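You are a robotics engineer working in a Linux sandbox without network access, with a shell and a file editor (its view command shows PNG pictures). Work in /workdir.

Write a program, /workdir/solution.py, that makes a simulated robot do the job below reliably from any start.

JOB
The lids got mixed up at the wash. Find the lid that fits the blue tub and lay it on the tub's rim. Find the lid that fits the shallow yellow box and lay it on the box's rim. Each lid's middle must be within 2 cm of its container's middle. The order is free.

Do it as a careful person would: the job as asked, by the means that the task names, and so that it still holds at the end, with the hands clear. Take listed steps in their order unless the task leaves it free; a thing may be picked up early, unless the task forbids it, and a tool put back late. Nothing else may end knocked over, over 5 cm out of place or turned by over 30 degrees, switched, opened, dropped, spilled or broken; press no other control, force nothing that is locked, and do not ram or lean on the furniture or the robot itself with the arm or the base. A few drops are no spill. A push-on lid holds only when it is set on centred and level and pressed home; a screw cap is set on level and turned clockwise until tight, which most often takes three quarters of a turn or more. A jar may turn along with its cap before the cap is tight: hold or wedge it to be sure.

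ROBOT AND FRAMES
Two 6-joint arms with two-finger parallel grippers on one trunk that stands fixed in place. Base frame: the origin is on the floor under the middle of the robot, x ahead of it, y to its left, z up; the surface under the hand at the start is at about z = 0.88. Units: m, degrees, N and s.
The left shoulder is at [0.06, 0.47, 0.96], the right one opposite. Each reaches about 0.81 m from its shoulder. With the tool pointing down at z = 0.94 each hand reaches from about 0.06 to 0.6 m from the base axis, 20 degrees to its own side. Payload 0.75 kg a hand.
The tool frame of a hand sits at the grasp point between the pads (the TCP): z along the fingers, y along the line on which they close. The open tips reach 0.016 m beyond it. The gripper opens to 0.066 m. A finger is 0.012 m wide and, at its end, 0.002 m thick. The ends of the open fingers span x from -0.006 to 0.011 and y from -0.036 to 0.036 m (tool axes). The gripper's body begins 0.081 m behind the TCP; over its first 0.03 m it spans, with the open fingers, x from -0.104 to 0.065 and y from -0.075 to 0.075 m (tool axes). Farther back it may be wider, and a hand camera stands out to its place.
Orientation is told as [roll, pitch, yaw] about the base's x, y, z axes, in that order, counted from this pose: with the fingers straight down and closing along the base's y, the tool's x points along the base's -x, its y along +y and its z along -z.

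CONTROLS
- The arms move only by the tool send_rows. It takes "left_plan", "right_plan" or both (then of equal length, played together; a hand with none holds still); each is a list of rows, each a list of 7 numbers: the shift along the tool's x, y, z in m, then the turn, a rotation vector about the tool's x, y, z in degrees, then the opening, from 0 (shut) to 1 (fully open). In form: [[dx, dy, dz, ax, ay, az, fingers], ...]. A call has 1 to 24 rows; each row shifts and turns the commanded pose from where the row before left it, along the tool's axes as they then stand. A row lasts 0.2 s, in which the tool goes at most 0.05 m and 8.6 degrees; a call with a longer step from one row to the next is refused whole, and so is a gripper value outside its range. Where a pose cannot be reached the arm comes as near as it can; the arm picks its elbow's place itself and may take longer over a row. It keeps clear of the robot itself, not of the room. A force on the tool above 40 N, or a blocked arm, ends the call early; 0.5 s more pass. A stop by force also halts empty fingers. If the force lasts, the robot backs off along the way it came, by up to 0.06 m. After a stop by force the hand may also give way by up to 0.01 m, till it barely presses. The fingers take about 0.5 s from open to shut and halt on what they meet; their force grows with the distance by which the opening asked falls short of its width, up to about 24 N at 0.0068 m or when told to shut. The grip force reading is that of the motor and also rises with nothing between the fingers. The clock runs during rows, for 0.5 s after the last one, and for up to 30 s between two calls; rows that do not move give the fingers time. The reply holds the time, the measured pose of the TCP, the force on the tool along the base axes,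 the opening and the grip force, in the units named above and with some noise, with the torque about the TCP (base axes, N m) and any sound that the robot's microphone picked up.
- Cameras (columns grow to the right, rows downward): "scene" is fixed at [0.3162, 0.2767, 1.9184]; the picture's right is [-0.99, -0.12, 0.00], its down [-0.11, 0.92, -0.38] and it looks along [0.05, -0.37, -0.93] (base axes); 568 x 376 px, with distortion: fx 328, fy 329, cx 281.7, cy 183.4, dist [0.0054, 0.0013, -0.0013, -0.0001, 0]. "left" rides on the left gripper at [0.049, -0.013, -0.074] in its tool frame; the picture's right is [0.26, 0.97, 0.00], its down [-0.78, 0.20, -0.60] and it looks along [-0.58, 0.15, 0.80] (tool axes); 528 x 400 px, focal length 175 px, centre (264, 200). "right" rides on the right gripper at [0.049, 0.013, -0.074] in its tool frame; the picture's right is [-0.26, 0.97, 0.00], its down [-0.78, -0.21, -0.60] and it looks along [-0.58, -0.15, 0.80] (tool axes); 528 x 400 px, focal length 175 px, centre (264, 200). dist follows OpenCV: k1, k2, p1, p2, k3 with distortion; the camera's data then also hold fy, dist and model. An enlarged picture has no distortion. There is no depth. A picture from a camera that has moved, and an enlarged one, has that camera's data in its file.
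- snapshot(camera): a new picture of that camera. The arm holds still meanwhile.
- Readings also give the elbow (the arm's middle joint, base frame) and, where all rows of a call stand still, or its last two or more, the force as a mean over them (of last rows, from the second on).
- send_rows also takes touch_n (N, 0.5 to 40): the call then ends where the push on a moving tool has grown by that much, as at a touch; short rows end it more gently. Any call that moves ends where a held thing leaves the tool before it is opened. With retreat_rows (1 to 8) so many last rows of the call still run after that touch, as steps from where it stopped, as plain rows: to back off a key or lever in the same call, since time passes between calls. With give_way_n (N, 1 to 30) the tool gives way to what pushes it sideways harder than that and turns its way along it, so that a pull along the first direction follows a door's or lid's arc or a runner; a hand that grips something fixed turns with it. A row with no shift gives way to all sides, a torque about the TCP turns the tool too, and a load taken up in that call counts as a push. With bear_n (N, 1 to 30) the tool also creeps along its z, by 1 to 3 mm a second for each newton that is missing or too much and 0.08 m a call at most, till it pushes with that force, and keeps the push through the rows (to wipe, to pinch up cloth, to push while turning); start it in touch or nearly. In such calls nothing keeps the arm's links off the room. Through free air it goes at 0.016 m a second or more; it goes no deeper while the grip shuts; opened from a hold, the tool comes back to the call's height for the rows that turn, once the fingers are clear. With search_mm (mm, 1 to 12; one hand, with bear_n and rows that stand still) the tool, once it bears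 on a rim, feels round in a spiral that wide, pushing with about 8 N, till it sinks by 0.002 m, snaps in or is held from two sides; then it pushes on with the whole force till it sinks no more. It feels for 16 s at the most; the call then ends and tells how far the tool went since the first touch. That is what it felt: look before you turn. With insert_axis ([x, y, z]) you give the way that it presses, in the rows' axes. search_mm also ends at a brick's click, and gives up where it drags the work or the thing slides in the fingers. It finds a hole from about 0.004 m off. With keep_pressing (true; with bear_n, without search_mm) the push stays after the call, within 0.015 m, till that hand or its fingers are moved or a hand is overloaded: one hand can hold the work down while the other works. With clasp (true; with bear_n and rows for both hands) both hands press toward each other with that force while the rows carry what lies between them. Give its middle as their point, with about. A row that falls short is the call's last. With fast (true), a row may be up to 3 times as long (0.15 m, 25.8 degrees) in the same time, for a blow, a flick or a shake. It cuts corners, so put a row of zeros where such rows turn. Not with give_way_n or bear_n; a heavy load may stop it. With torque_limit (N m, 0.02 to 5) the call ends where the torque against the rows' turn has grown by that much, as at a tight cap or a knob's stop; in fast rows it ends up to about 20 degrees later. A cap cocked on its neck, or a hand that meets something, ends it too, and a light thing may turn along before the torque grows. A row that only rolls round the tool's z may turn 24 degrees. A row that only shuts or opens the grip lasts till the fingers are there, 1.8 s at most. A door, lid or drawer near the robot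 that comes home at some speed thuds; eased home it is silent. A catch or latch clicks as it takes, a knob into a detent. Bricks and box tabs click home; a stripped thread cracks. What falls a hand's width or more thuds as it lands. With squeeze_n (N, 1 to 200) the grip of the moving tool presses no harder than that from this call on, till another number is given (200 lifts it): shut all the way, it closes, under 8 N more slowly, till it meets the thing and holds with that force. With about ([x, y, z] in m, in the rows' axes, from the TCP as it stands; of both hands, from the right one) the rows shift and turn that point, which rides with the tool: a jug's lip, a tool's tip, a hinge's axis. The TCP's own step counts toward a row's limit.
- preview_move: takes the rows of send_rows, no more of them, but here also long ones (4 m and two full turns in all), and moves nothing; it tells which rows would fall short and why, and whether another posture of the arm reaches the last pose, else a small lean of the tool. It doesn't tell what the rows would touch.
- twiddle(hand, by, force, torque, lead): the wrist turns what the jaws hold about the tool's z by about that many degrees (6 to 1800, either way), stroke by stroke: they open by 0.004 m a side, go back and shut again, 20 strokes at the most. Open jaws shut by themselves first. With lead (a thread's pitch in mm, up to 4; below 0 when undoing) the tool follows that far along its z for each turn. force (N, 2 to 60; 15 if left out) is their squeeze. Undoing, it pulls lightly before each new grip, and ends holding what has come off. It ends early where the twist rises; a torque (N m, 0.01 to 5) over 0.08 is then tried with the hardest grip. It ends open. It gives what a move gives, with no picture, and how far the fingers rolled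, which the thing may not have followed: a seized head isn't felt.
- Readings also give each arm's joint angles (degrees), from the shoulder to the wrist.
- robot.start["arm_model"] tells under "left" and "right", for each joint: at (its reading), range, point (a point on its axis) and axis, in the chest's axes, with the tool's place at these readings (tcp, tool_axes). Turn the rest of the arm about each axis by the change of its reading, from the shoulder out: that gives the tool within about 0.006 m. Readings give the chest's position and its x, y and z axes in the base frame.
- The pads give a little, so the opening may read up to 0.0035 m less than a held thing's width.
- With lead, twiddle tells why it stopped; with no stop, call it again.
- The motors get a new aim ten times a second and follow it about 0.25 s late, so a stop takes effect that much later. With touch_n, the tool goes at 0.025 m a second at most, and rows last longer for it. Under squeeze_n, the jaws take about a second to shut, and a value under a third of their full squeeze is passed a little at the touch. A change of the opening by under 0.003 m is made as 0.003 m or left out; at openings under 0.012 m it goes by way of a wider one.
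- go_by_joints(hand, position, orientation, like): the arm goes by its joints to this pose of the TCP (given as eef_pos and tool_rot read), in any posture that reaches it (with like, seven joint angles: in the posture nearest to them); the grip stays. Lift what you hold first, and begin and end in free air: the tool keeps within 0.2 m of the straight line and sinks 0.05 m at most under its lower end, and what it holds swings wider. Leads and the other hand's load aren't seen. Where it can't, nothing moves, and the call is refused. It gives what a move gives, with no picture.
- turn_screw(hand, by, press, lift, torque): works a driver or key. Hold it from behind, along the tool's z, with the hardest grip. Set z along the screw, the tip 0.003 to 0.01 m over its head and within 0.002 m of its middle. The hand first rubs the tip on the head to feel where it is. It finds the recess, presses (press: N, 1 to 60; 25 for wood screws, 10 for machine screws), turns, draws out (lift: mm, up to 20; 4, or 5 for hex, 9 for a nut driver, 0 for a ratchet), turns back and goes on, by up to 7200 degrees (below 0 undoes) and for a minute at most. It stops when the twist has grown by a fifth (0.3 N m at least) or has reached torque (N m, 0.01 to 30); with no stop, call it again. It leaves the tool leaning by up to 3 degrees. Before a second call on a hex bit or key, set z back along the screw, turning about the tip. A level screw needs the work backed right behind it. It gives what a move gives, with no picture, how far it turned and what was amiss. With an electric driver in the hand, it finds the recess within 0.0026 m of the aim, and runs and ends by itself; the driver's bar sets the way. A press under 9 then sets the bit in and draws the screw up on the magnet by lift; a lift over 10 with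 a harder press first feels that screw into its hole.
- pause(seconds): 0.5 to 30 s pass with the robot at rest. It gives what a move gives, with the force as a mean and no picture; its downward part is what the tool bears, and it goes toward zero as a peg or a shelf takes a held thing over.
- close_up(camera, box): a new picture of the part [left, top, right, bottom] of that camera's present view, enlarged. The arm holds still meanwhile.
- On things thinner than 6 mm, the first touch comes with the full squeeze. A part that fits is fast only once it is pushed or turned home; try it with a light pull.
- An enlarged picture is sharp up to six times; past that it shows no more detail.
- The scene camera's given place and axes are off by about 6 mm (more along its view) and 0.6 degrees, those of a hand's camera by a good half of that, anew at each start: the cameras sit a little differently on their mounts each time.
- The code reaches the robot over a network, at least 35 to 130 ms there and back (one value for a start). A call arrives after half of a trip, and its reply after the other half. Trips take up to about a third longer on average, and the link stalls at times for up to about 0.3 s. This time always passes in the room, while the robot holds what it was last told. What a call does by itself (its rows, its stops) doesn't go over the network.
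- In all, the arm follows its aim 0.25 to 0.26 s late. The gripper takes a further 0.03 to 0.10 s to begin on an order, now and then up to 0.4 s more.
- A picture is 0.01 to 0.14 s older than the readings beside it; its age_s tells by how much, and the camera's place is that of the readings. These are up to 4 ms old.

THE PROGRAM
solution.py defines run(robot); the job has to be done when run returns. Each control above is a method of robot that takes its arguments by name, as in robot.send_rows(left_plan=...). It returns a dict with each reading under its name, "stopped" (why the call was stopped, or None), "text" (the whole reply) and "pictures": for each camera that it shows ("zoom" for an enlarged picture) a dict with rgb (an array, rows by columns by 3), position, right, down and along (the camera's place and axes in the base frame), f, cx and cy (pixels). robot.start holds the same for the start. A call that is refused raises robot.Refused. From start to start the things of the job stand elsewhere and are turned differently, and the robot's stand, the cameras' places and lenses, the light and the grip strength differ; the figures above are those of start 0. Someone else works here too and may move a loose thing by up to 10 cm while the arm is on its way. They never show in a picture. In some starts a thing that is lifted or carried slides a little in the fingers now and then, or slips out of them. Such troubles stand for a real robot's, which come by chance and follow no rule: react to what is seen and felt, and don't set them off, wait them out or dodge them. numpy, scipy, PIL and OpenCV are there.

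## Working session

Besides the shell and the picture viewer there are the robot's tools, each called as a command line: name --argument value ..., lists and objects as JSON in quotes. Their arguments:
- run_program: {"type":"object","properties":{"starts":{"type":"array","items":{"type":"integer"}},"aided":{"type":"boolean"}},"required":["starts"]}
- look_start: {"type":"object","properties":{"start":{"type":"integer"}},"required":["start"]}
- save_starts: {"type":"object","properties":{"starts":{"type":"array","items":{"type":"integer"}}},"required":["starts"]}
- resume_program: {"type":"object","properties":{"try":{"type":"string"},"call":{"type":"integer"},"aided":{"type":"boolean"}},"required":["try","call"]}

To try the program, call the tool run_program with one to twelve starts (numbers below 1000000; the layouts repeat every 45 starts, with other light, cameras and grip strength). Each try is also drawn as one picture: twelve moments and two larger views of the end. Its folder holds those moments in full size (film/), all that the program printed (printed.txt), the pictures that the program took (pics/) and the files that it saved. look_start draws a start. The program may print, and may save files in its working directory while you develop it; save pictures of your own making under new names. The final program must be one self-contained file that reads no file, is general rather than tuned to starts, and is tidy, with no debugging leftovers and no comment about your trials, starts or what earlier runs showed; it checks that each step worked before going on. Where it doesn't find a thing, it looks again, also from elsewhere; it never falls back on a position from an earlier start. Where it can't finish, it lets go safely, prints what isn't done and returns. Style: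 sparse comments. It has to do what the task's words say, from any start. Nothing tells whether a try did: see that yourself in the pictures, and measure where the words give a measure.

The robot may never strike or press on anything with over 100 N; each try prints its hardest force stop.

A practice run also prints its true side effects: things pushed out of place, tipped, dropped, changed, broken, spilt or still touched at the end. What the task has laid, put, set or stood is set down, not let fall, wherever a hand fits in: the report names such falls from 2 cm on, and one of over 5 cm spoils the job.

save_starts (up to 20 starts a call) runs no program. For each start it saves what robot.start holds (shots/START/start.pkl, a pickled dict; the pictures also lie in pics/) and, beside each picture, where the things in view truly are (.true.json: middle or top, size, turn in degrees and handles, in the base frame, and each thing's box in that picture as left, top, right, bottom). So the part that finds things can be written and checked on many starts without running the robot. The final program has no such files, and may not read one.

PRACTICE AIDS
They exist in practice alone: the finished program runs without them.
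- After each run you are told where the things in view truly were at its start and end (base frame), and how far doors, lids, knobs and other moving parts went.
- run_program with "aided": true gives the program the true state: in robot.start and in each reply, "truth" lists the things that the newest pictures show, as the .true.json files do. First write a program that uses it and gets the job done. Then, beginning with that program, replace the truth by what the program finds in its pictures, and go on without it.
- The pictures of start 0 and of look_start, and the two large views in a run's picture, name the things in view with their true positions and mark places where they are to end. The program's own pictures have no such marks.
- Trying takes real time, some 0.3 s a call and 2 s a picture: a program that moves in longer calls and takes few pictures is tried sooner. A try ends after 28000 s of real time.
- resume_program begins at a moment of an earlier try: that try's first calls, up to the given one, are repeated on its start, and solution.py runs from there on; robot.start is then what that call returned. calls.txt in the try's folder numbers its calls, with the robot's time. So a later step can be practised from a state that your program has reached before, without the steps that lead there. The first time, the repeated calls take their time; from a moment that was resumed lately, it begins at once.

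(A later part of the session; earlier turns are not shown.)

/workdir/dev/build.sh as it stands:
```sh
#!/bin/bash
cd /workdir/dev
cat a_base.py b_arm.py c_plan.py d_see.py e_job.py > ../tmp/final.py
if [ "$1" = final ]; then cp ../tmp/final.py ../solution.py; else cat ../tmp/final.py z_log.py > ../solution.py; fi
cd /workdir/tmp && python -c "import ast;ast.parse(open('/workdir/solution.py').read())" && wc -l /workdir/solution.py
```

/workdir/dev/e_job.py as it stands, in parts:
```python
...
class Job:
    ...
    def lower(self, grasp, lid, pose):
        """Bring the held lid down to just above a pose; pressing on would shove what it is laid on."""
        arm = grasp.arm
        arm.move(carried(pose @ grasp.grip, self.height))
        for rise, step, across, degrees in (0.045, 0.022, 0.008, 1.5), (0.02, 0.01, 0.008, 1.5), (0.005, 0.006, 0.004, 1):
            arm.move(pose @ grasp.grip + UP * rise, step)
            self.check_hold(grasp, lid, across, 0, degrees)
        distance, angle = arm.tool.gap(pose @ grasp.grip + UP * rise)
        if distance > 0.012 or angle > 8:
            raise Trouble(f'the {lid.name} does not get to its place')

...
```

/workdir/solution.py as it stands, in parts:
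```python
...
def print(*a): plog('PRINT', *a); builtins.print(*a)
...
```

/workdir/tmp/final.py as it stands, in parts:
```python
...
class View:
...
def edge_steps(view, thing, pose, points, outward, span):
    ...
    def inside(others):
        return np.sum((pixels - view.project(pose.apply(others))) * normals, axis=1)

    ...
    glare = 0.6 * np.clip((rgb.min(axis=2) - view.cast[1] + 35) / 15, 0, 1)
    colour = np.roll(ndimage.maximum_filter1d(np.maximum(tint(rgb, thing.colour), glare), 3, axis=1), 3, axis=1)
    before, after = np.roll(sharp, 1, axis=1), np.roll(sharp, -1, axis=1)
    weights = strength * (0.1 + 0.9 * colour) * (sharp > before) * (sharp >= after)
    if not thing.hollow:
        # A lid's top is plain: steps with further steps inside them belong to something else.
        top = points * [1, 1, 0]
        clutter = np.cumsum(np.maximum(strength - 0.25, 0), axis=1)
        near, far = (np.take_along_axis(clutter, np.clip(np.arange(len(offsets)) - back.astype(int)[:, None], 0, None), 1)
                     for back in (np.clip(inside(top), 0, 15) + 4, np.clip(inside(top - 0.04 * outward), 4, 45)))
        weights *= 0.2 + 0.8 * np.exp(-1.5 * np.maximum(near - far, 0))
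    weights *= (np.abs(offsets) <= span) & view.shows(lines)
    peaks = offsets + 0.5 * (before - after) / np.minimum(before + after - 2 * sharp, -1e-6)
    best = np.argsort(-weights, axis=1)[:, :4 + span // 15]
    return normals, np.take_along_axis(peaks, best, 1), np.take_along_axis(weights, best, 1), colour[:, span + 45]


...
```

```bash
cd /workdir/dev; python - <<'E'
p='d_see.py'; s=open(p).read()
old=s[s.index("        near, far = (np.take_along_axis(clutter"):s.index("        weights *= 0.2 + 0.8")]
new='''        backs = np.clip(inside(top), 0, 15) + 4, np.clip(inside(top - 0.04 * outward), 4, 45)
        columns = [np.maximum(np.arange(len(offsets)) - back.astype(int)[:, None], 0) for back in backs]
        near, far = (np.take_along_axis(clutter, at, 1) for at in columns)
'''
s=s.replace(old,new); open(p,'w').write(s)
p='e_job.py'; s=open(p).read()
s=s.replace('''        for rise, step, across, degrees in (0.045, 0.022, 0.008, 1.5), (0.02, 0.01, 0.008, 1.5), (0.005, 0.006, 0.004, 1):
''','''        stages = (0.045, 0.022, 0.008, 1.5), (0.02, 0.01, 0.008, 1.5), (0.005, 0.006, 0.004, 1)
        for rise, step, across, degrees in stages:
''')
open(p,'w').write(s)
s=open('y_fault.py').read()
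s=s.replace("MODES=[","MODES=[(80,dict(shift={'blue tub':[.015,.012,0],'yellow box':[-.012,.015,0]})),")
open('y_fault.py','w').write(s)
E
./build.sh; cat y_fault.py >> ../solution.py; python -m pyflakes ../tmp/final.py 2>&1 | head
```

```text
1197 /workdir/solution.py
python3.13: No module named pyflakes
```

run_program --starts '[193,188,187,93,279]' --aided true

```text
start 193: the program ran to its end; ended at 161 s after 147 calls; force stops 0; side effects: none; picture: runs/028_start193/film.png
truly, at the start (base frame, m): blue tub lid middle [0.47, 0.17, 1.009], turned -180.0 degrees; blue tub middle [0.417, -0.031, 0.908], turned -57.0 degrees; yellow food box lid middle [0.53, -0.5, 1.009], turned 90.0 degrees; yellow food box middle [0.61, -0.27, 1.006], turned 180.0 degrees; sugar pot middle [0.47, 0.17, 0.942], turned 90.0 degrees; measuring cup middle [0.53, -0.5, 0.943], turned 90.0 degrees; mixing bowl middle [0.61, -0.27, 0.935], turned 90.0 degrees; top counter drawer middle [0.593, 0.399, 0.744], slid to 0.0 (shut 0.0, open 0.46); mug middle [0.667, 0.166, 0.936], turned -85.0 degrees
truly, at the end (base frame, m): blue tub lid middle [0.414, -0.033, 0.936], turned 122.0 degrees; blue tub middle [0.417, -0.031, 0.908], turned -57.0 degrees; yellow food box lid middle [0.611, -0.271, 1.022], turned 180.0 degrees; yellow food box middle [0.61, -0.27, 1.006], turned 180.0 degrees; sugar pot lid middle [0.409, -0.7, 0.915], turned 90.0 degrees; measuring cup middle [0.53, -0.5, 0.943], turned 90.0 degrees
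truly, parts that move: top counter drawer slides from 0 (shut) to 460 (open) mm: 0 at the start, 0 to 0 on the way, 0 at the end; calculator zero key slides from 0 (shut) to 2 (open) mm: -0 at the start, -0 to -0 on the way, -0 at the end; calculator divide key slides from 0 (shut) to 2 (open) mm: -0 at the start, -0 to -0 on the way, -0 at the end; calculator clear key slides from 0 (shut) to 2 (open) mm: -0 at the start, -0 to -0 on the way, -0 at the end; calculator equals key slides from 0 (shut) to 2 (open) mm: -0 at the start, -0 to -0 on the way, -0 at the end; calculator two key slides from 0 (shut) to 2 (open) mm: -0 at the start, -0 to -0 on the way, -0 at the end; calculator one key slides from 0 (shut) to 2 (open) mm: -0 at the start, -0 to -0 on the way, -0 at the end; calculator three key slides from 0 (shut) to 2 (open) mm: -0 at the start, -0 to -0 on the way, -0 at the end

start 188: the program ran to its end; ended at 162 s after 150 calls; force stops 0; side effects: none; picture: runs/028_start188/film.png
truly, at the start (base frame, m): blue tub lid middle [0.42, 0.22, 1.009], turned -180.0 degrees; blue tub middle [0.432, -0.025, 0.908], turned 80.0 degrees; yellow food box lid middle [0.48, -0.45, 1.009], turned 90.0 degrees; yellow food box middle [0.56, -0.22, 1.006], turned -180.0 degrees; sugar pot middle [0.42, 0.22, 0.942], turned 90.0 degrees; mixing bowl middle [0.56, -0.22, 0.935], turned 90.0 degrees; measuring cup middle [0.48, -0.45, 0.943], turned 90.0 degrees; calculator equals key middle [0.62, 0.087, 0.899], slid to -0.0 (shut 0.0, open 0.002); calculator divide key middle [0.625, 0.111, 0.899], slid to -0.0 (shut 0.0, open 0.002); mug middle [0.617, 0.217, 0.936], turned -85.0 degrees; calculator zero key middle [0.63, 0.134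, 0.899], slid to -0.0 (shut 0.0, open 0.002); calculator plus key middle [0.643, 0.082, 0.899], slid to -0.0 (shut 0.0, open 0.002); calculator clear key middle [0.635, 0.158, 0.899], slid to -0.0 (shut 0.0, open 0.002); calculator three key middle [0.648, 0.106, 0.899], slid to -0.0 (shut 0.0, open 0.002); calculator two key middle [0.653, 0.129, 0.899], slid to -0.0 (shut 0.0, open 0.002); calculator minus key middle [0.666, 0.077, 0.899], slid to -0.0 (shut 0.0, open 0.002)
truly, at the end (base frame, m): blue tub lid middle [0.432, -0.022, 0.936], turned -98.0 degrees; blue tub middle [0.432, -0.025, 0.908], turned 80.0 degrees; yellow food box lid middle [0.56, -0.219, 1.022], turned 180.0 degrees; yellow food box middle [0.56, -0.22, 1.006], turned -180.0 degrees; sugar pot lid middle [0.371, -0.65, 0.915], turned 90.0 degrees; measuring cup middle [0.48, -0.45, 0.943], turned 90.0 degrees
truly, parts that move: calculator equals key slides from 0 (shut) to 2 (open) mm: -0 at the start, -0 to -0 on the way, -0 at the end; calculator divide key slides from 0 (shut) to 2 (open) mm: -0 at the start, -0 to -0 on the way, -0 at the end; calculator zero key slides from 0 (shut) to 2 (open) mm: -0 at the start, -0 to -0 on the way, -0 at the end; calculator plus key slides from 0 (shut) to 2 (open) mm: -0 at the start, -0 to -0 on the way, -0 at the end; calculator clear key slides from 0 (shut) to 2 (open) mm: -0 at the start, -0 to -0 on the way, -0 at the end; calculator three key slides from 0 (shut) to 2 (open) mm: -0 at the start, -0 to -0 on the way, -0 at the end; calculator two key slides from 0 (shut) to 2 (open) mm: -0 at the start, -0 to -0 on the way, -0 at the end; calculator minus key slides from 0 (shut) to 2 (open) mm: -0 at the start, -0 to -0 on the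 way, -0 at the end

start 187: the program ran to its end; ended at 189 s after 188 calls; force stops 0; side effects: none; picture: runs/028_start187/film.png
truly, at the start (base frame, m): blue tub lid middle [0.42, 0.17, 1.009], turned -180.0 degrees; blue tub middle [0.431, -0.044, 0.908], turned 129.0 degrees; yellow food box lid middle [0.48, -0.5, 1.009], turned 90.0 degrees; yellow food box middle [0.56, -0.27, 1.006], turned -180.0 degrees; mixing bowl middle [0.56, -0.27, 0.935], turned 90.0 degrees; measuring cup middle [0.48, -0.5, 0.943], turned 90.0 degrees; sugar pot middle [0.42, 0.17, 0.942], turned 90.0 degrees
truly, at the end (base frame, m): blue tub lid middle [0.432, -0.04, 0.936], turned 130.0 degrees; blue tub middle [0.431, -0.044, 0.908], turned 129.0 degrees; yellow food box lid middle [0.56, -0.269, 1.022], turned -179.0 degrees; yellow food box middle [0.56, -0.27, 1.006], turned -180.0 degrees; sugar pot lid middle [0.42, -0.633, 0.915], turned 90.0 degrees; measuring cup middle [0.48, -0.5, 0.943], turned 90.0 degrees
truly, parts that move: calculator zero key slides from 0 (shut) to 2 (open) mm: -0 at the start, -0 to -0 on the way, -0 at the end; calculator divide key slides from 0 (shut) to 2 (open) mm: -0 at the start, -0 to -0 on the way, -0 at the end; calculator equals key slides from 0 (shut) to 2 (open) mm: -0 at the start, -0 to -0 on the way, -0 at the end; calculator two key slides from 0 (shut) to 2 (open) mm: -0 at the start, -0 to -0 on the way, -0 at the end; calculator three key slides from 0 (shut) to 2 (open) mm: -0 at the start, -0 to -0 on the way, -0 at the end; calculator one key slides from 0 (shut) to 2 (open) mm: -0 at the start, -0 to -0 on the way, -0 at the end; calculator plus key slides from 0 (shut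) to 2 (open) mm: -0 at the start, -0 to -0 on the way, -0 at the end; calculator five key slides from 0 (shut) to 2 (open) mm: -0 at the start, -0 to -0 on the way, -0 at the end
blue tub: the blue tub is not where it was seen

start 93: the program ran to its end; ended at 211 s after 159 calls; force stops 0; side effects: none; picture: runs/028_start93/film.png
truly, at the start (base frame, m): blue tub lid middle [0.42, 0.22, 1.009], turned -180.0 degrees; blue tub middle [0.375, -0.017, 0.908], turned -74.0 degrees; yellow food box lid middle [0.48, -0.45, 1.009], turned 90.0 degrees; yellow food box middle [0.56, -0.22, 1.006], turned 180.0 degrees; sugar pot middle [0.42, 0.22, 0.942], turned 90.0 degrees; mixing bowl middle [0.56, -0.22, 0.935], turned 90.0 degrees; measuring cup middle [0.48, -0.45, 0.943], turned 90.0 degrees; mug middle [0.617, 0.216, 0.936], turned -85.0 degrees; top counter drawer middle [0.543, 0.449, 0.744], slid to 0.0 (shut 0.0, open 0.46)
truly, at the end (base frame, m): blue tub lid middle [0.373, -0.016, 0.936], turned 105.0 degrees; blue tub middle [0.375, -0.017, 0.908], turned -74.0 degrees; yellow food box lid middle [0.56, -0.221, 1.022], turned 180.0 degrees; yellow food box middle [0.56, -0.22, 1.006], turned 180.0 degrees; sugar pot lid middle [0.42, -0.69, 0.915], turned 90.0 degrees; measuring cup middle [0.48, -0.45, 0.943], turned 90.0 degrees
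truly, parts that move: top counter drawer slides from 0 (shut) to 460 (open) mm: 0 at the start, 0 to 0 on the way, 0 at the end; calculator divide key slides from 0 (shut) to 2 (open) mm: -0 at the start, -0 to -0 on the way, -0 at the end; calculator zero key slides from 0 (shut) to 2 (open) mm: -0 at the start, -0 to -0 on the way, -0 at the end; calculator clear key slides from 0 (shut) to 2 (open) mm: -0 at the start, -0 to -0 on the way, -0 at the end; calculator three key slides from 0 (shut) to 2 (open) mm: -0 at the start, -0 to -0 on the way, -0 at the end; calculator two key slides from 0 (shut) to 2 (open) mm: -0 at the start, -0 to -0 on the way, -0 at the end; calculator one key slides from 0 (shut) to 2 (open) mm: -0 at the start, -0 to -0 on the way, -0 at the end; calculator five key slides from 0 (shut) to 2 (open) mm: -0 at the start, -0 to -0 on the way, -0 at the end

start 279: the program ran to its end; ended at 167 s after 156 calls; force stops 0; side effects: none; picture: runs/028_start279/film.png
truly, at the start (base frame, m): blue tub lid middle [0.42, 0.27, 1.009], turned -180.0 degrees; blue tub middle [0.406, 0.038, 0.908], turned 173.0 degrees; yellow food box lid middle [0.48, -0.4, 1.009], turned 90.0 degrees; yellow food box middle [0.56, -0.17, 1.006], turned 180.0 degrees; sugar pot middle [0.42, 0.27, 0.942], turned 90.0 degrees; mixing bowl middle [0.56, -0.17, 0.935], turned 90.0 degrees; measuring cup middle [0.48, -0.4, 0.943], turned 90.0 degrees; calculator equals key middle [0.62, 0.137, 0.899], slid to -0.0 (shut 0.0, open 0.002); calculator divide key middle [0.625, 0.16, 0.899], slid to -0.0 (shut 0.0, open 0.002); calculator plus key middle [0.643, 0.132, 0.899], slid to -0.0 (shut 0.0, open 0.002); calculator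 three key middle [0.648, 0.156, 0.899], slid to -0.0 (shut 0.0, open 0.002)
truly, at the end (base frame, m): blue tub lid middle [0.408, 0.038, 0.936], turned 174.0 degrees; blue tub middle [0.406, 0.038, 0.908], turned 173.0 degrees; yellow food box lid middle [0.56, -0.167, 1.022], turned -179.0 degrees; yellow food box middle [0.56, -0.17, 1.006], turned -180.0 degrees; sugar pot lid middle [0.42, -0.537, 0.915], turned 90.0 degrees; measuring cup middle [0.48, -0.4, 0.943], turned 90.0 degrees
truly, parts that move: calculator equals key slides from 0 (shut) to 2 (open) mm: -0 at the start, -0 to -0 on the way, -0 at the end; calculator divide key slides from 0 (shut) to 2 (open) mm: -0 at the start, -0 to -0 on the way, -0 at the end; calculator plus key slides from 0 (shut) to 2 (open) mm: -0 at the start, -0 to -0 on the way, -0 at the end; calculator three key slides from 0 (shut) to 2 (open) mm: -0 at the start, -0 to -0 on the way, -0 at the end; order book cover turns from 0 (shut) to 170 (open) degrees: -0 at the start, -0 to -0 on the way, -0 at the end; calculator minus key slides from 0 (shut) to 2 (open) mm: -0 at the start, -0 to -0 on the way, -0 at the end; calculator times key slides from 0 (shut) to 2 (open) mm: -0 at the start, -0 to -0 on the way, -0 at the end; calculator zero key slides from 0 (shut) to 2 (open) mm: -0 at the start, -0 to -0 on the way, -0 at the end
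blue tub: the lid of the blue tub is not where it was seen
```

```bash
cd /workdir/dev; ./build.sh final; python - <<'E'
import ast,re
s=open('/workdir/solution.py').read(); t=ast.parse(s)
names=set()
for n in ast.walk(t):
    if isinstance(n,(ast.FunctionDef,ast.ClassDef)): names.add(n.name)
    if isinstance(n,ast.Assign):
        for x in ast.walk(n):
            if isinstance(x,ast.Name) and isinstance(x.ctx,ast.Store): names.add(x.id)
            if isinstance(x,ast.Attribute) and isinstance(x.ctx,ast.Store): names.add(x.attr)
    if isinstance(n,ast.alias): names.add(n.name)
for n in sorted(names):
    if len(re.findall(r'\b'+re.escape(n)+r'\b',s))<2: print('unused',n)
print([l for l in s.splitlines() if len(l)>120]); print(re.findall(r'open\(|truth|pickle|plog',s))
E
grep -n '^\s*#' ../solution.py
```

```text
1132 /workdir/solution.py
unused __add__
unused __matmul__
unused numpy
[]
[]
290:# The hand as balls (x, y, z, radius) in the tool frame: rail, camera, bracket, motor, wrist, finger roots.
428:        # Close to the robot the counter is least likely to be cluttered.
487:# Corners round one finger in the tool frame, with y counted from its pad.
617:        # A lid's top is plain: steps with further steps inside them belong to something else.
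722:        # Slopes are squared as complex numbers, so that opposite ones add up and crossing ones cancel.
938:                # The pads have caught the thin flange or nothing, so the tool is further back than it seemed.
973:            # From above, height shows only as size, so a full view from the side gets half the say.
1079:            # Little of a covered container shows, so it takes clear signs to believe that it has moved.
```

run_program --starts '[20,21,22,23,24,25,26,27,28,29,30,31]'

```text
start 20: the program ran to its end; ended at 152 s after 140 calls; force stops 0; side effects: none; picture: runs/029_start20/film.png
truly, at the start (base frame, m): blue tub lid middle [0.42, 0.27, 1.009], turned -180.0 degrees; blue tub middle [0.42, 0.018, 0.908], turned -5.0 degrees; yellow food box lid middle [0.48, -0.4, 1.009], turned 90.0 degrees; yellow food box middle [0.56, -0.17, 1.006], turned -180.0 degrees; sugar pot middle [0.42, 0.27, 0.942], turned 90.0 degrees; mixing bowl middle [0.56, -0.17, 0.935], turned 90.0 degrees; calculator equals key middle [0.62, 0.137, 0.899], slid to -0.0 (shut 0.0, open 0.002); calculator divide key middle [0.625, 0.161, 0.899], slid to -0.0 (shut 0.0, open 0.002); calculator zero key middle [0.63, 0.184, 0.899], slid to -0.0 (shut 0.0, open 0.002); calculator plus key middle [0.643, 0.132, 0.899], slid to -0.0 (shut 0.0, open 0.002); mug middle [0.617, 0.267, 0.936], turned -85.0 degrees; calculator three key middle [0.648, 0.156, 0.899], slid to -0.0 (shut 0.0, open 0.002); calculator clear key middle [0.635, 0.208, 0.899], slid to -0.0 (shut 0.0, open 0.002)
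truly, at the end (base frame, m): blue tub lid middle [0.421, 0.02, 0.936], turned 175.0 degrees; blue tub middle [0.42, 0.018, 0.908], turned -5.0 degrees; yellow food box lid middle [0.56, -0.168, 1.022], turned -179.0 degrees; yellow food box middle [0.56, -0.17, 1.006], turned -180.0 degrees; sugar pot lid middle [0.455, -0.6, 0.915], turned 90.0 degrees; measuring cup middle [0.48, -0.4, 0.943], turned 90.0 degrees
truly, parts that move: calculator equals key slides from 0 (shut) to 2 (open) mm: -0 at the start, -0 to -0 on the way, -0 at the end; calculator divide key slides from 0 (shut) to 2 (open) mm: -0 at the start, -0 to -0 on the way, -0 at the end; calculator zero key slides from 0 (shut) to 2 (open) mm: -0 at the start, -0 to -0 on the way, -0 at the end; calculator plus key slides from 0 (shut) to 2 (open) mm: -0 at the start, -0 to -0 on the way, -0 at the end; calculator three key slides from 0 (shut) to 2 (open) mm: -0 at the start, -0 to -0 on the way, -0 at the end; calculator clear key slides from 0 (shut) to 2 (open) mm: -0 at the start, -0 to -0 on the way, -0 at the end; calculator one key slides from 0 (shut) to 2 (open) mm: -0 at the start, -0 to -0 on the way, -0 at the end; calculator two key slides from 0 (shut) to 2 (open) mm: -0 at the start, -0 to -0 on the way, -0 at the end

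start 21: the program ran to its end; ended at 167 s after 145 calls; force stops 0; side effects: none; picture: runs/029_start21/film.png
truly, at the start (base frame, m): blue tub lid middle [0.47, 0.22, 1.009], turned -180.0 degrees; blue tub middle [0.413, -0.037, 0.908], turned -111.0 degrees; yellow food box lid middle [0.53, -0.45, 1.009], turned 90.0 degrees; yellow food box middle [0.61, -0.22, 1.006], turned -180.0 degrees; sugar pot middle [0.47, 0.22, 0.942], turned 90.0 degrees; measuring cup middle [0.53, -0.45, 0.943], turned 90.0 degrees; mixing bowl middle [0.61, -0.22, 0.935], turned 90.0 degrees; mug middle [0.667, 0.217, 0.936], turned -85.0 degrees; top counter drawer middle [0.593, 0.449, 0.744], slid to 0.0 (shut 0.0, open 0.46)
truly, at the end (base frame, m): blue tub lid middle [0.413, -0.038, 0.936], turned -111.0 degrees; blue tub middle [0.413, -0.037, 0.908], turned -111.0 degrees; yellow food box lid middle [0.61, -0.22, 1.022], turned 180.0 degrees; yellow food box middle [0.61, -0.22, 1.006], turned -180.0 degrees; sugar pot lid middle [0.431, -0.65, 0.915], turned 90.0 degrees; measuring cup middle [0.53, -0.45, 0.943], turned 90.0 degrees
truly, parts that move: top counter drawer slides from 0 (shut) to 460 (open) mm: 0 at the start, 0 to 0 on the way, 0 at the end; calculator clear key slides from 0 (shut) to 2 (open) mm: -0 at the start, -0 to -0 on the way, -0 at the end; calculator zero key slides from 0 (shut) to 2 (open) mm: -0 at the start, -0 to -0 on the way, -0 at the end; calculator one key slides from 0 (shut) to 2 (open) mm: -0 at the start, -0 to -0 on the way, -0 at the end; calculator divide key slides from 0 (shut) to 2 (open) mm: -0 at the start, -0 to -0 on the way, -0 at the end; calculator two key slides from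 0 (shut) to 2 (open) mm: -0 at the start, -0 to -0 on the way, -0 at the end; calculator four key slides from 0 (shut) to 2 (open) mm: -0 at the start, -0 to -0 on the way, -0 at the end; calculator equals key slides from 0 (shut) to 2 (open) mm: -0 at the start, -0 to -0 on the way, -0 at the end

start 22: the program ran to its end; ended at 157 s after 146 calls; force stops 0; side effects: none; picture: runs/029_start22/film.png
truly, at the start (base frame, m): blue tub lid middle [0.42, 0.27, 1.009], turned -180.0 degrees; blue tub middle [0.412, 0.106, 0.908], turned 130.0 degrees; yellow food box lid middle [0.48, -0.4, 1.009], turned 90.0 degrees; yellow food box middle [0.56, -0.17, 1.006], turned 180.0 degrees; sugar pot middle [0.42, 0.27, 0.942], turned 90.0 degrees; mixing bowl middle [0.56, -0.17, 0.935], turned 90.0 degrees; calculator equals key middle [0.62, 0.137, 0.899], slid to -0.0 (shut 0.0, open 0.002); calculator divide key middle [0.625, 0.16, 0.899], slid to -0.0 (shut 0.0, open 0.002); mug middle [0.617, 0.266, 0.936], turned -85.0 degrees; calculator zero key middle [0.63, 0.184, 0.899], slid to -0.0 (shut 0.0, open 0.002); calculator plus key middle [0.643, 0.132, 0.899], slid to -0.0 (shut 0.0, open 0.002); calculator clear key middle [0.635, 0.207, 0.899], slid to -0.0 (shut 0.0, open 0.002); calculator three key middle [0.648, 0.156, 0.899], slid to -0.0 (shut 0.0, open 0.002)
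truly, at the end (base frame, m): blue tub lid middle [0.414, 0.108, 0.936], turned 131.0 degrees; blue tub middle [0.412, 0.106, 0.908], turned 130.0 degrees; yellow food box lid middle [0.561, -0.168, 1.022], turned -179.0 degrees; yellow food box middle [0.56, -0.17, 1.006], turned -180.0 degrees; sugar pot lid middle [0.459, -0.6, 0.915], turned 90.0 degrees; measuring cup middle [0.48, -0.4, 0.943], turned 90.0 degrees
truly, parts that move: calculator equals key slides from 0 (shut) to 2 (open) mm: -0 at the start, -0 to -0 on the way, -0 at the end; calculator divide key slides from 0 (shut) to 2 (open) mm: -0 at the start, -0 to -0 on the way, -0 at the end; calculator zero key slides from 0 (shut) to 2 (open) mm: -0 at the start, -0 to -0 on the way, -0 at the end; calculator plus key slides from 0 (shut) to 2 (open) mm: -0 at the start, -0 to -0 on the way, -0 at the end; calculator clear key slides from 0 (shut) to 2 (open) mm: -0 at the start, -0 to -0 on the way, -0 at the end; calculator three key slides from 0 (shut) to 2 (open) mm: -0 at the start, -0 to -0 on the way, -0 at the end; calculator two key slides from 0 (shut) to 2 (open) mm: -0 at the start, -0 to -0 on the way, -0 at the end; calculator one key slides from 0 (shut) to 2 (open) mm: -0 at the start, -0 to -0 on the way, -0 at the end

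start 23: the program ran to its end; ended at 149 s after 144 calls; force stops 0; side effects: none; picture: runs/029_start23/film.png
truly, at the start (base frame, m): blue tub lid middle [0.42, 0.22, 1.009], turned -180.0 degrees; blue tub middle [0.376, 0.056, 0.908], turned -26.0 degrees; yellow food box lid middle [0.48, -0.45, 1.009], turned 90.0 degrees; yellow food box middle [0.56, -0.22, 1.006], turned 180.0 degrees; sugar pot middle [0.42, 0.22, 0.942], turned 90.0 degrees; mixing bowl middle [0.56, -0.22, 0.935], turned 90.0 degrees; measuring cup middle [0.48, -0.45, 0.943], turned 90.0 degrees; mug middle [0.617, 0.216, 0.936], turned -85.0 degrees; top counter drawer middle [0.543, 0.449, 0.744], slid to 0.0 (shut 0.0, open 0.46)
truly, at the end (base frame, m): blue tub lid middle [0.379, 0.057, 0.936], turned 154.0 degrees; blue tub middle [0.377, 0.055, 0.908], turned -26.0 degrees; yellow food box lid middle [0.561, -0.219, 1.022], turned -180.0 degrees; yellow food box middle [0.56, -0.22, 1.006], turned 180.0 degrees; sugar pot lid middle [0.42, -0.598, 0.915], turned 90.0 degrees; measuring cup middle [0.48, -0.45, 0.943], turned 90.0 degrees
truly, parts that move: top counter drawer slides from 0 (shut) to 460 (open) mm: 0 at the start, 0 to 0 on the way, 0 at the end; calculator clear key slides from 0 (shut) to 2 (open) mm: -0 at the start, -0 to -0 on the way, -0 at the end; calculator zero key slides from 0 (shut) to 2 (open) mm: -0 at the start, -0 to -0 on the way, -0 at the end; calculator divide key slides from 0 (shut) to 2 (open) mm: -0 at the start, -0 to -0 on the way, -0 at the end; calculator equals key slides from 0 (shut) to 2 (open) mm: -0 at the start, -0 to -0 on the way, -0 at the end; calculator one key slides from 0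 (shut) to 2 (open) mm: -0 at the start, -0 to -0 on the way, -0 at the end; calculator two key slides from 0 (shut) to 2 (open) mm: -0 at the start, -0 to -0 on the way, -0 at the end; calculator three key slides from 0 (shut) to 2 (open) mm: -0 at the start, -0 to -0 on the way, -0 at the end

start 24: the program ran to its end; ended at 172 s after 171 calls; force stops 0; side effects: none; picture: runs/029_start24/film.png
truly, at the start (base frame, m): blue tub lid middle [0.47, 0.22, 1.009], turned -180.0 degrees; blue tub middle [0.503, -0.018, 0.908], turned -156.0 degrees; yellow food box lid middle [0.53, -0.45, 1.009], turned 90.0 degrees; yellow food box middle [0.61, -0.22, 1.006], turned -180.0 degrees; mixing bowl middle [0.61, -0.22, 0.935], turned 90.0 degrees; measuring cup middle [0.53, -0.45, 0.943], turned 90.0 degrees
truly, at the end (base frame, m): blue tub lid middle [0.506, -0.019, 0.936], turned -156.0 degrees; blue tub middle [0.504, -0.017, 0.908], turned -156.0 degrees; yellow food box lid middle [0.611, -0.221, 1.022], turned -180.0 degrees; yellow food box middle [0.612, -0.221, 1.006], turned 180.0 degrees; sugar pot lid middle [0.47, -0.609, 0.915], turned 90.0 degrees; measuring cup middle [0.53, -0.45, 0.943], turned 90.0 degrees
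truly, parts that move: calculator clear key slides from 0 (shut) to 2 (open) mm: -0 at the start, -0 to -0 on the way, -0 at the end; calculator zero key slides from 0 (shut) to 2 (open) mm: -0 at the start, -0 to -0 on the way, -0 at the end; calculator divide key slides from 0 (shut) to 2 (open) mm: -0 at the start, -0 to -0 on the way, -0 at the end; calculator equals key slides from 0 (shut) to 2 (open) mm: -0 at the start, -0 to -0 on the way, -0 at the end; calculator one key slides from 0 (shut) to 2 (open) mm: -0 at the start, -0 to -0 on the way, -0 at the end; calculator two key slides from 0 (shut) to 2 (open) mm: -0 at the start, -0 to -0 on the way, -0 at the end; calculator three key slides from 0 (shut) to 2 (open) mm: -0 at the start, -0 to -0 on the way, -0 at the end; calculator plus key slides from 0 (shut) to 2 (open) mm: -0 at the start, -0 to -0 on the way, -0 at the end

start 25: the program ran to its end; ended at 166 s after 154 calls; force stops 0; side effects: none; picture: runs/029_start25/film.png
truly, at the start (base frame, m): blue tub lid middle [0.42, 0.17, 1.009], turned -180.0 degrees; blue tub middle [0.492, -0.052, 0.908], turned 155.0 degrees; yellow food box lid middle [0.48, -0.5, 1.009], turned 90.0 degrees; yellow food box middle [0.56, -0.27, 1.006], turned 180.0 degrees; mixing bowl middle [0.56, -0.27, 0.935], turned 90.0 degrees; sugar pot middle [0.42, 0.17, 0.942], turned 90.0 degrees; mug middle [0.617, 0.166, 0.936], turned -85.0 degrees; top counter drawer middle [0.543, 0.399, 0.744], slid to 0.0 (shut 0.0, open 0.46)
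truly, at the end (base frame, m): blue tub lid middle [0.491, -0.055, 0.936], turned 154.0 degrees; blue tub middle [0.492, -0.052, 0.908], turned 155.0 degrees; yellow food box lid middle [0.56, -0.27, 1.022], turned -179.0 degrees; yellow food box middle [0.56, -0.27, 1.006], turned -180.0 degrees; sugar pot lid middle [0.42, -0.637, 0.915], turned 90.0 degrees; measuring cup middle [0.48, -0.5, 0.943], turned 90.0 degrees
truly, parts that move: top counter drawer slides from 0 (shut) to 460 (open) mm: 0 at the start, 0 to 0 on the way, 0 at the end; calculator clear key slides from 0 (shut) to 2 (open) mm: -0 at the start, -0 to -0 on the way, -0 at the end; calculator zero key slides from 0 (shut) to 2 (open) mm: -0 at the start, -0 to -0 on the way, -0 at the end; calculator divide key slides from 0 (shut) to 2 (open) mm: -0 at the start, -0 to -0 on the way, -0 at the end; calculator equals key slides from 0 (shut) to 2 (open) mm: -0 at the start, -0 to -0 on the way, -0 at the end; calculator one key slides from 0 (shut) to 2 (open) mm: -0 at the start, -0 to -0 on the way, -0 at the end; calculator two key slides from 0 (shut) to 2 (open) mm: -0 at the start, -0 to -0 on the way, -0 at the end; calculator three key slides from 0 (shut) to 2 (open) mm: -0 at the start, -0 to -0 on the way, -0 at the end

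start 26: the program ran to its end; ended at 150 s after 146 calls; force stops 0; side effects: none; picture: runs/029_start26/film.png
truly, at the start (base frame, m): blue tub lid middle [0.42, 0.27, 1.009], turned -180.0 degrees; blue tub middle [0.368, 0.093, 0.908], turned -30.0 degrees; yellow food box lid middle [0.48, -0.4, 1.009], turned 90.0 degrees; yellow food box middle [0.56, -0.17, 1.006], turned 180.0 degrees; sugar pot middle [0.42, 0.27, 0.942], turned 90.0 degrees; mixing bowl middle [0.56, -0.17, 0.935], turned 90.0 degrees; measuring cup middle [0.48, -0.4, 0.943], turned 90.0 degrees; calculator equals key middle [0.62, 0.137, 0.899], slid to -0.0 (shut 0.0, open 0.002); mug middle [0.617, 0.266, 0.936], turned -85.0 degrees; calculator plus key middle [0.643, 0.132, 0.899], slid to -0.0 (shut 0.0, open 0.002); calculator three key middle [0.648, 0.156, 0.899], slid to -0.0 (shut 0.0, open 0.002)
truly, at the end (base frame, m): blue tub lid middle [0.369, 0.093, 0.936], turned 151.0 degrees; blue tub middle [0.368, 0.093, 0.908], turned -29.0 degrees; yellow food box lid middle [0.562, -0.173, 1.022], turned 180.0 degrees; yellow food box middle [0.56, -0.17, 1.006], turned -180.0 degrees; sugar pot lid middle [0.42, -0.547, 0.915], turned 90.0 degrees; measuring cup middle [0.48, -0.4, 0.943], turned 90.0 degrees
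truly, parts that move: calculator equals key slides from 0 (shut) to 2 (open) mm: -0 at the start, -0 to -0 on the way, -0 at the end; calculator plus key slides from 0 (shut) to 2 (open) mm: -0 at the start, -0 to -0 on the way, -0 at the end; calculator three key slides from 0 (shut) to 2 (open) mm: -0 at the start, -0 to -0 on the way, -0 at the end; calculator zero key slides from 0 (shut) to 2 (open) mm: -0 at the start, -0 to -0 on the way, -0 at the end; calculator two key slides from 0 (shut) to 2 (open) mm: -0 at the start, -0 to -0 on the way, -0 at the end; calculator one key slides from 0 (shut) to 2 (open) mm: -0 at the start, -0 to -0 on the way, -0 at the end; calculator five key slides from 0 (shut) to 2 (open) mm: -0 at the start, -0 to -0 on the way, -0 at the end; calculator four key slides from 0 (shut) to 2 (open) mm: -0 at the start, -0 to -0 on the way, -0 at the end

start 27: the program ran to its end; ended at 155 s after 142 calls; force stops 0; side effects: corner basin was pushed out of place; yellow food box lid was let fall 4 cm into its place; picture: runs/029_start27/film.png
truly, at the start (base frame, m): blue tub lid middle [0.42, 0.17, 1.009], turned -180.0 degrees; blue tub middle [0.463, -0.011, 0.908], turned -168.0 degrees; yellow food box lid middle [0.48, -0.5, 1.009], turned 90.0 degrees; yellow food box middle [0.56, -0.27, 1.006], turned 180.0 degrees; mixing bowl middle [0.56, -0.27, 0.935], turned 90.0 degrees; sugar pot middle [0.42, 0.17, 0.942], turned 90.0 degrees; measuring cup middle [0.48, -0.5, 0.943], turned 90.0 degrees
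truly, at the end (base frame, m): blue tub lid middle [0.465, -0.009, 0.936], turned -167.0 degrees; blue tub middle [0.463, -0.011, 0.908], turned -168.0 degrees; yellow food box lid middle [0.487, -0.276, 0.953], turned -161.0 degrees; yellow food box middle [0.616, -0.256, 1.006], turned -174.0 degrees; sugar pot lid middle [0.42, -0.662, 0.915], turned 90.0 degrees; measuring cup middle [0.48, -0.5, 0.943], turned 90.0 degrees
truly, parts that move: calculator clear key slides from 0 (shut) to 2 (open) mm: -0 at the start, -0 to -0 on the way, -0 at the end; calculator equals key slides from 0 (shut) to 2 (open) mm: -0 at the start, -0 to -0 on the way, -0 at the end; calculator zero key slides from 0 (shut) to 2 (open) mm: -0 at the start, -0 to -0 on the way, -0 at the end; calculator divide key slides from 0 (shut) to 2 (open) mm: -0 at the start, -0 to -0 on the way, -0 at the end; calculator two key slides from 0 (shut) to 2 (open) mm: -0 at the start, -0 to -0 on the way, -0 at the end; calculator three key slides from 0 (shut) to 2 (open) mm: -0 at the start, -0 to -0 on the way, -0 at the end; calculator plus key slides from 0 (shut) to 2 (open) mm: -0 at the start, -0 to -0 on the way, -0 at the end; calculator five key slides from 0 (shut) to 2 (open) mm: -0 at the start, -0 to -0 on the way, -0 at the end

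start 28: the program ran to its end; ended at 147 s after 139 calls; force stops 0; side effects: none; picture: runs/029_start28/film.png
truly, at the start (base frame, m): blue tub lid middle [0.42, 0.22, 1.009], turned -180.0 degrees; blue tub middle [0.395, -0.002, 0.908], turned -67.0 degrees; yellow food box lid middle [0.48, -0.45, 1.009], turned 90.0 degrees; yellow food box middle [0.56, -0.22, 1.006], turned 180.0 degrees; sugar pot middle [0.42, 0.22, 0.942], turned 90.0 degrees; measuring cup middle [0.48, -0.45, 0.943], turned 90.0 degrees; mixing bowl middle [0.56, -0.22, 0.935], turned 90.0 degrees; calculator equals key middle [0.62, 0.087, 0.899], slid to -0.0 (shut 0.0, open 0.002); calculator divide key middle [0.625, 0.11, 0.899], slid to -0.0 (shut 0.0, open 0.002); mug middle [0.617, 0.216, 0.936], turned -85.0 degrees; calculator zero key middle [0.63, 0.134, 0.899], slid to -0.0 (shut 0.0, open 0.002); calculator plus key middle [0.643, 0.082, 0.899], slid to -0.0 (shut 0.0, open 0.002); calculator clear key middle [0.635, 0.157, 0.899], slid to -0.0 (shut 0.0, open 0.002); calculator three key middle [0.648, 0.106, 0.899], slid to -0.0 (shut 0.0, open 0.002); calculator two key middle [0.653, 0.129, 0.899], slid to -0.0 (shut 0.0, open 0.002)
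truly, at the end (base frame, m): blue tub lid middle [0.397, -0.003, 0.936], turned 114.0 degrees; blue tub middle [0.395, -0.002, 0.908], turned -67.0 degrees; yellow food box lid middle [0.562, -0.223, 1.022], turned -180.0 degrees; yellow food box middle [0.56, -0.22, 1.006], turned -180.0 degrees; sugar pot lid middle [0.461, -0.65, 0.915], turned 90.0 degrees; measuring cup middle [0.48, -0.45, 0.943], turned 90.0 degrees
truly, parts that move: calculator equals key slides from 0 (shut) to 2 (open) mm: -0 at the start, -0 to -0 on the way, -0 at the end; calculator divide key slides from 0 (shut) to 2 (open) mm: -0 at the start, -0 to -0 on the way, -0 at the end; calculator zero key slides from 0 (shut) to 2 (open) mm: -0 at the start, -0 to -0 on the way, -0 at the end; calculator plus key slides from 0 (shut) to 2 (open) mm: -0 at the start, -0 to -0 on the way, -0 at the end; calculator clear key slides from 0 (shut) to 2 (open) mm: -0 at the start, -0 to -0 on the way, -0 at the end; calculator three key slides from 0 (shut) to 2 (open) mm: -0 at the start, -0 to -0 on the way, -0 at the end; calculator two key slides from 0 (shut) to 2 (open) mm: -0 at the start, -0 to -0 on the way, -0 at the end; calculator one key slides from 0 (shut) to 2 (open) mm: -0 at the start, -0 to -0 on the way, -0 at the end

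start 29: the program ran to its end; ended at 144 s after 143 calls; force stops 0; side effects: none; picture: runs/029_start29/film.png
truly, at the start (base frame, m): blue tub lid middle [0.42, 0.17, 1.009], turned -180.0 degrees; blue tub middle [0.374, -0.06, 0.908], turned 168.0 degrees; yellow food box lid middle [0.48, -0.5, 1.009], turned 90.0 degrees; yellow food box middle [0.56, -0.27, 1.006], turned 180.0 degrees; mixing bowl middle [0.56, -0.27, 0.935], turned 90.0 degrees; sugar pot middle [0.42, 0.17, 0.942], turned 90.0 degrees; measuring cup middle [0.48, -0.5, 0.943], turned 90.0 degrees; mug middle [0.617, 0.166, 0.936], turned -85.0 degrees; top counter drawer middle [0.543, 0.399, 0.744], slid to 0.0 (shut 0.0, open 0.46)
truly, at the end (base frame, m): blue tub lid middle [0.377, -0.058, 0.936], turned 168.0 degrees; blue tub middle [0.377, -0.061, 0.908], turned 168.0 degrees; yellow food box lid middle [0.56, -0.268, 1.022], turned -180.0 degrees; yellow food box middle [0.56, -0.27, 1.006], turned -180.0 degrees; sugar pot lid middle [0.42, -0.656, 0.915], turned 90.0 degrees; measuring cup middle [0.48, -0.5, 0.943], turned 90.0 degrees
truly, parts that move: top counter drawer slides from 0 (shut) to 460 (open) mm: 0 at the start, 0 to 0 on the way, 0 at the end; calculator clear key slides from 0 (shut) to 2 (open) mm: -0 at the start, -0 to -0 on the way, -0 at the end; calculator zero key slides from 0 (shut) to 2 (open) mm: -0 at the start, -0 to -0 on the way, -0 at the end; calculator divide key slides from 0 (shut) to 2 (open) mm: -0 at the start, -0 to -0 on the way, -0 at the end; calculator equals key slides from 0 (shut) to 2 (open) mm: -0 at the start, -0 to -0 on the way, -0 at the end; calculator one key slides from 0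 (shut) to 2 (open) mm: -0 at the start, -0 to -0 on the way, -0 at the end; calculator two key slides from 0 (shut) to 2 (open) mm: -0 at the start, -0 to -0 on the way, -0 at the end; calculator three key slides from 0 (shut) to 2 (open) mm: -0 at the start, -0 to -0 on the way, -0 at the end

start 30: the program ran to its end; ended at 174 s after 163 calls; force stops 0; side effects: none; picture: runs/029_start30/film.png
truly, at the start (base frame, m): blue tub lid middle [0.42, 0.22, 1.009], turned -180.0 degrees; blue tub middle [0.444, 0.002, 0.908], turned -119.0 degrees; yellow food box lid middle [0.48, -0.45, 1.009], turned 90.0 degrees; yellow food box middle [0.56, -0.22, 1.006], turned -180.0 degrees; mixing bowl middle [0.56, -0.22, 0.935], turned 90.0 degrees; sugar pot middle [0.42, 0.22, 0.942], turned 90.0 degrees; measuring cup middle [0.48, -0.45, 0.943], turned 90.0 degrees
truly, at the end (base frame, m): blue tub lid middle [0.444, 0.003, 0.936], turned -120.0 degrees; blue tub middle [0.443, 0.003, 0.908], turned -118.0 degrees; yellow food box lid middle [0.561, -0.22, 1.022], turned -180.0 degrees; yellow food box middle [0.56, -0.22, 1.006], turned -180.0 degrees; sugar pot lid middle [0.462, -0.65, 0.915], turned 90.0 degrees; measuring cup middle [0.48, -0.45, 0.943], turned 90.0 degrees
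truly, parts that move: calculator divide key slides from 0 (shut) to 2 (open) mm: -0 at the start, -0 to -0 on the way, -0 at the end; calculator equals key slides from 0 (shut) to 2 (open) mm: -0 at the start, -0 to -0 on the way, -0 at the end; calculator plus key slides from 0 (shut) to 2 (open) mm: -0 at the start, -0 to -0 on the way, -0 at the end; top counter drawer slides from 0 (shut) to 460 (open) mm: 0 at the start, 0 to 0 on the way, 0 at the end; calculator times key slides from 0 (shut) to 2 (open) mm: -0 at the start, -0 to -0 on the way, -0 at the end; calculator clear key slides from 0 (shut) to 2 (open) mm: -0 at the start, -0 to -0 on the way, -0 at the end; order book cover turns from 0 (shut) to 170 (open) degrees: -0 at the start, -0 to -0 on the way, -0 at the end; calculator minus key slides from 0 (shut) to 2 (open) mm: -0 at the start, -0 to -0 on the way, -0 at the end

start 31: the program ran to its end; ended at 162 s after 151 calls; force stops 0; side effects: none; picture: runs/029_start31/film.png
truly, at the start (base frame, m): blue tub lid middle [0.42, 0.17, 1.009], turned -180.0 degrees; blue tub middle [0.468, -0.053, 0.908], turned -160.0 degrees; yellow food box lid middle [0.48, -0.5, 1.009], turned 90.0 degrees; yellow food box middle [0.56, -0.27, 1.006], turned 180.0 degrees; measuring cup middle [0.48, -0.5, 0.943], turned 90.0 degrees; mixing bowl middle [0.56, -0.27, 0.935], turned 90.0 degrees; sugar pot middle [0.42, 0.17, 0.942], turned 90.0 degrees; mug middle [0.617, 0.166, 0.936], turned -85.0 degrees; top counter drawer middle [0.543, 0.399, 0.744], slid to 0.0 (shut 0.0, open 0.46); sugar pot lid middle [0.42, -0.746, 0.915], turned 90.0 degrees
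truly, at the end (base frame, m): blue tub lid middle [0.471, -0.052, 0.936], turned -159.0 degrees; blue tub middle [0.468, -0.053, 0.908], turned -160.0 degrees; yellow food box lid middle [0.56, -0.268, 1.022], turned -179.0 degrees; yellow food box middle [0.56, -0.27, 1.006], turned -180.0 degrees; measuring cup middle [0.48, -0.5, 0.943], turned 90.0 degrees; sugar pot lid middle [0.42, -0.746, 0.915], turned 90.0 degrees
truly, parts that move: top counter drawer slides from 0 (shut) to 460 (open) mm: 0 at the start, 0 to 0 on the way, 0 at the end; calculator equals key slides from 0 (shut) to 2 (open) mm: -0 at the start, -0 to -0 on the way, -0 at the end; calculator divide key slides from 0 (shut) to 2 (open) mm: -0 at the start, -0 to -0 on the way, -0 at the end; calculator zero key slides from 0 (shut) to 2 (open) mm: -0 at the start, -0 to -0 on the way, -0 at the end; calculator plus key slides from 0 (shut) to 2 (open) mm: -0 at the start, -0 to -0 on the way, -0 at the end; calculator three key slides from 0 (shut) to 2 (open) mm: -0 at the start, -0 to -0 on the way, -0 at the end; calculator two key slides from 0 (shut) to 2 (open) mm: -0 at the start, -0 to -0 on the way, -0 at the end; calculator one key slides from 0 (shut) to 2 (open) mm: -0 at the start, -0 to -0 on the way, -0 at the end
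```

View /workdir/runs/029_start27/film.png

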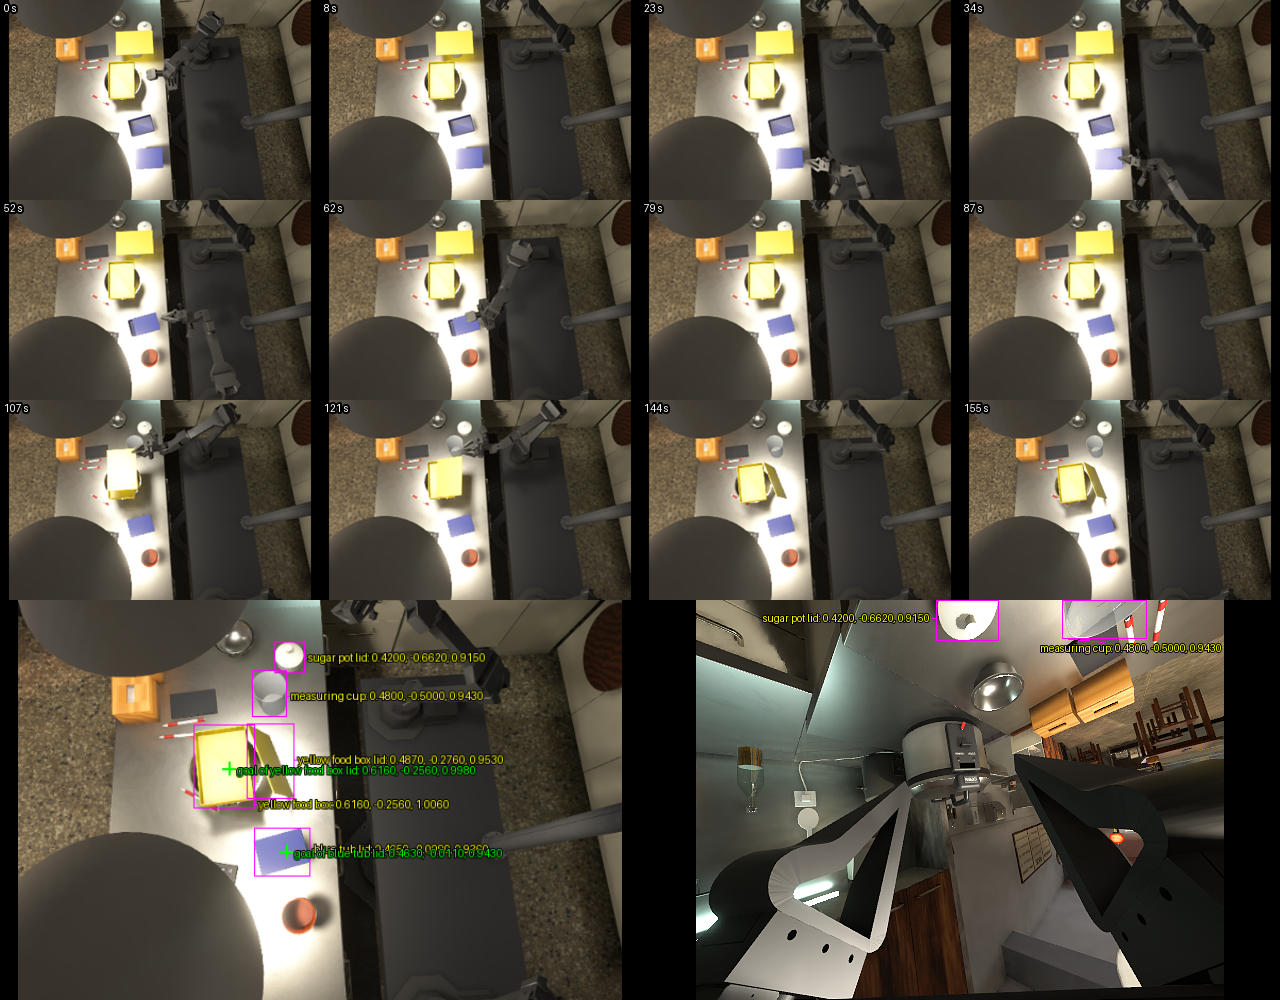

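```bash
cd /workdir/runs/029_start27; cat printed.txt; ls . film pics | tr '\n' ' '; echo; tail -n 75 calls.txt | cut -c1-110
```

```text
.: calls.txt film film.png pics printed.txt solution.py  film: 00_0s.png 01_8s.png 02_23s.png 03_34s.png 04_52s.png 05_62s.png 06_79s.png 07_87s.png 08_107s.png 09_121s.png 10_144s.png 11_155s.png  pics: 000_left.json 000_left.png 000_right.json 000_right.png 000_scene.json 000_scene.png 008_scene.json 008_scene.png 009_zoom.json 009_zoom.png 010_zoom.json 010_zoom.png 011_zoom.json 011_zoom.png 012_zoom.json 012_zoom.png 013_zoom.json 013_zoom.png 014_scene.json 014_scene.png 015_zoom.json 015_zoom.png 016_zoom.json 016_zoom.png 017_zoom.json 017_zoom.png 018_zoom.json 018_zoom.png 020_zoom.json 020_zoom.png 021_left.json 021_left.png 023_left.json 023_left.png 028_left.json 028_left.png 039_left.json 039_left.png 042_zoom.json 042_zoom.png 043_zoom.json 043_zoom.png 045_left.json 045_left.png 048_zoom.json 048_zoom.png 050_zoom.json 050_zoom.png 053_zoom.json 053_zoom.png 054_zoom.json 054_zoom.png 063_zoom.json 063_zoom.png 064_zoom.json 064_zoom.png 065_right.json 065_right.png 067_right.json 067_right.png 078_zoom.json 078_zoom.png 086_zoom.json 086_zoom.png 087_zoom.json 087_zoom.png 088_scene.json 088_scene.png 089_zoom.json 089_zoom.png 090_zoom.json 090_zoom.png 091_zoom.json 091_zoom.png 092_zoom.json 092_zoom.png 093_zoom.json 093_zoom.png 094_right.json 094_right.png 097_right.json 097_right.png 103_right.json 103_right.png 111_right.json 111_right.png 115_zoom.json 115_zoom.png 116_zoom.json 116_zoom.png 119_zoom.json 119_zoom.png 121_zoom.json 121_zoom.png 124_zoom.json 124_zoom.png 125_zoom.json 125_zoom.png 133_zoom.json 133_zoom.png 134_zoom.json 134_zoom.png 135_right.json 135_right.png 138_right.json 138_right.png 146_zoom.json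 146_zoom.png 153_zoom.json 153_zoom.png 155_right.json 155_right.png 158_zoom.json 158_zoom.png 159_zoom.json 159_zoom.png 160_zoom.json 160_zoom.png 163_right.json 163_right.png 
68 72.8 s send_rows
69 74.4 s send_rows
70 76.6 s send_rows
71 79.3 s go_by_joints
72 80.5 s send_rows
73 80.6 s close_up
74 80.8 s close_up
75 81.0 s snapshot
76 82.5 s close_up
77 83.6 s close_up
78 84.7 s close_up
79 85.7 s close_up
80 85.9 s close_up
81 86.8 s snapshot
82 89.9 s go_by_joints
83 90.0 s snapshot
84 91.0 s send_rows
85 92.2 s send_rows
86 93.0 s send_rows
87 93.8 s send_rows
88 93.8 s snapshot
89 95.1 s send_rows
90 96.7 s send_rows
91 98.9 s send_rows
92 99.9 s send_rows
93 101.1 s send_rows
94 102.3 s send_rows
95 102.4 s snapshot
96 107.5 s send_rows
97 108.3 s send_rows
98 108.3 s close_up
99 108.6 s close_up
100 109.7 s send_rows
101 110.9 s send_rows
102 111.0 s close_up
103 112.3 s send_rows
104 112.4 s close_up
105 113.7 s send_rows
106 113.8 s close_up
107 114.0 s close_up
108 116.7 s send_rows
109 118.1 s send_rows
110 119.5 s send_rows
111 120.5 s send_rows
112 123.5 s go_by_joints
113 124.5 s send_rows
114 124.6 s close_up
115 125.1 s close_up
116 125.4 s snapshot
117 127.5 s go_by_joints
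118 127.6 s snapshot
119 129.0 s send_rows
120 130.2 s send_rows
121 132.2 s send_rows
122 133.0 s send_rows
123 133.8 s send_rows
124 136.8 s send_rows
125 136.9 s close_up
126 138.7 s send_rows
127 140.3 s send_rows
128 141.1 s send_rows
129 143.1 s go_by_joints
130 144.3 s send_rows
131 144.4 s close_up
132 146.7 s go_by_joints
133 146.8 s snapshot
134 148.8 s go_by_joints
135 149.6 s send_rows
136 149.7 s close_up
137 149.9 s close_up
138 150.1 s close_up
139 152.4 s go_by_joints
140 152.5 s snapshot
141 154.5 s go_by_joints
142 155.3 s send_rows
```

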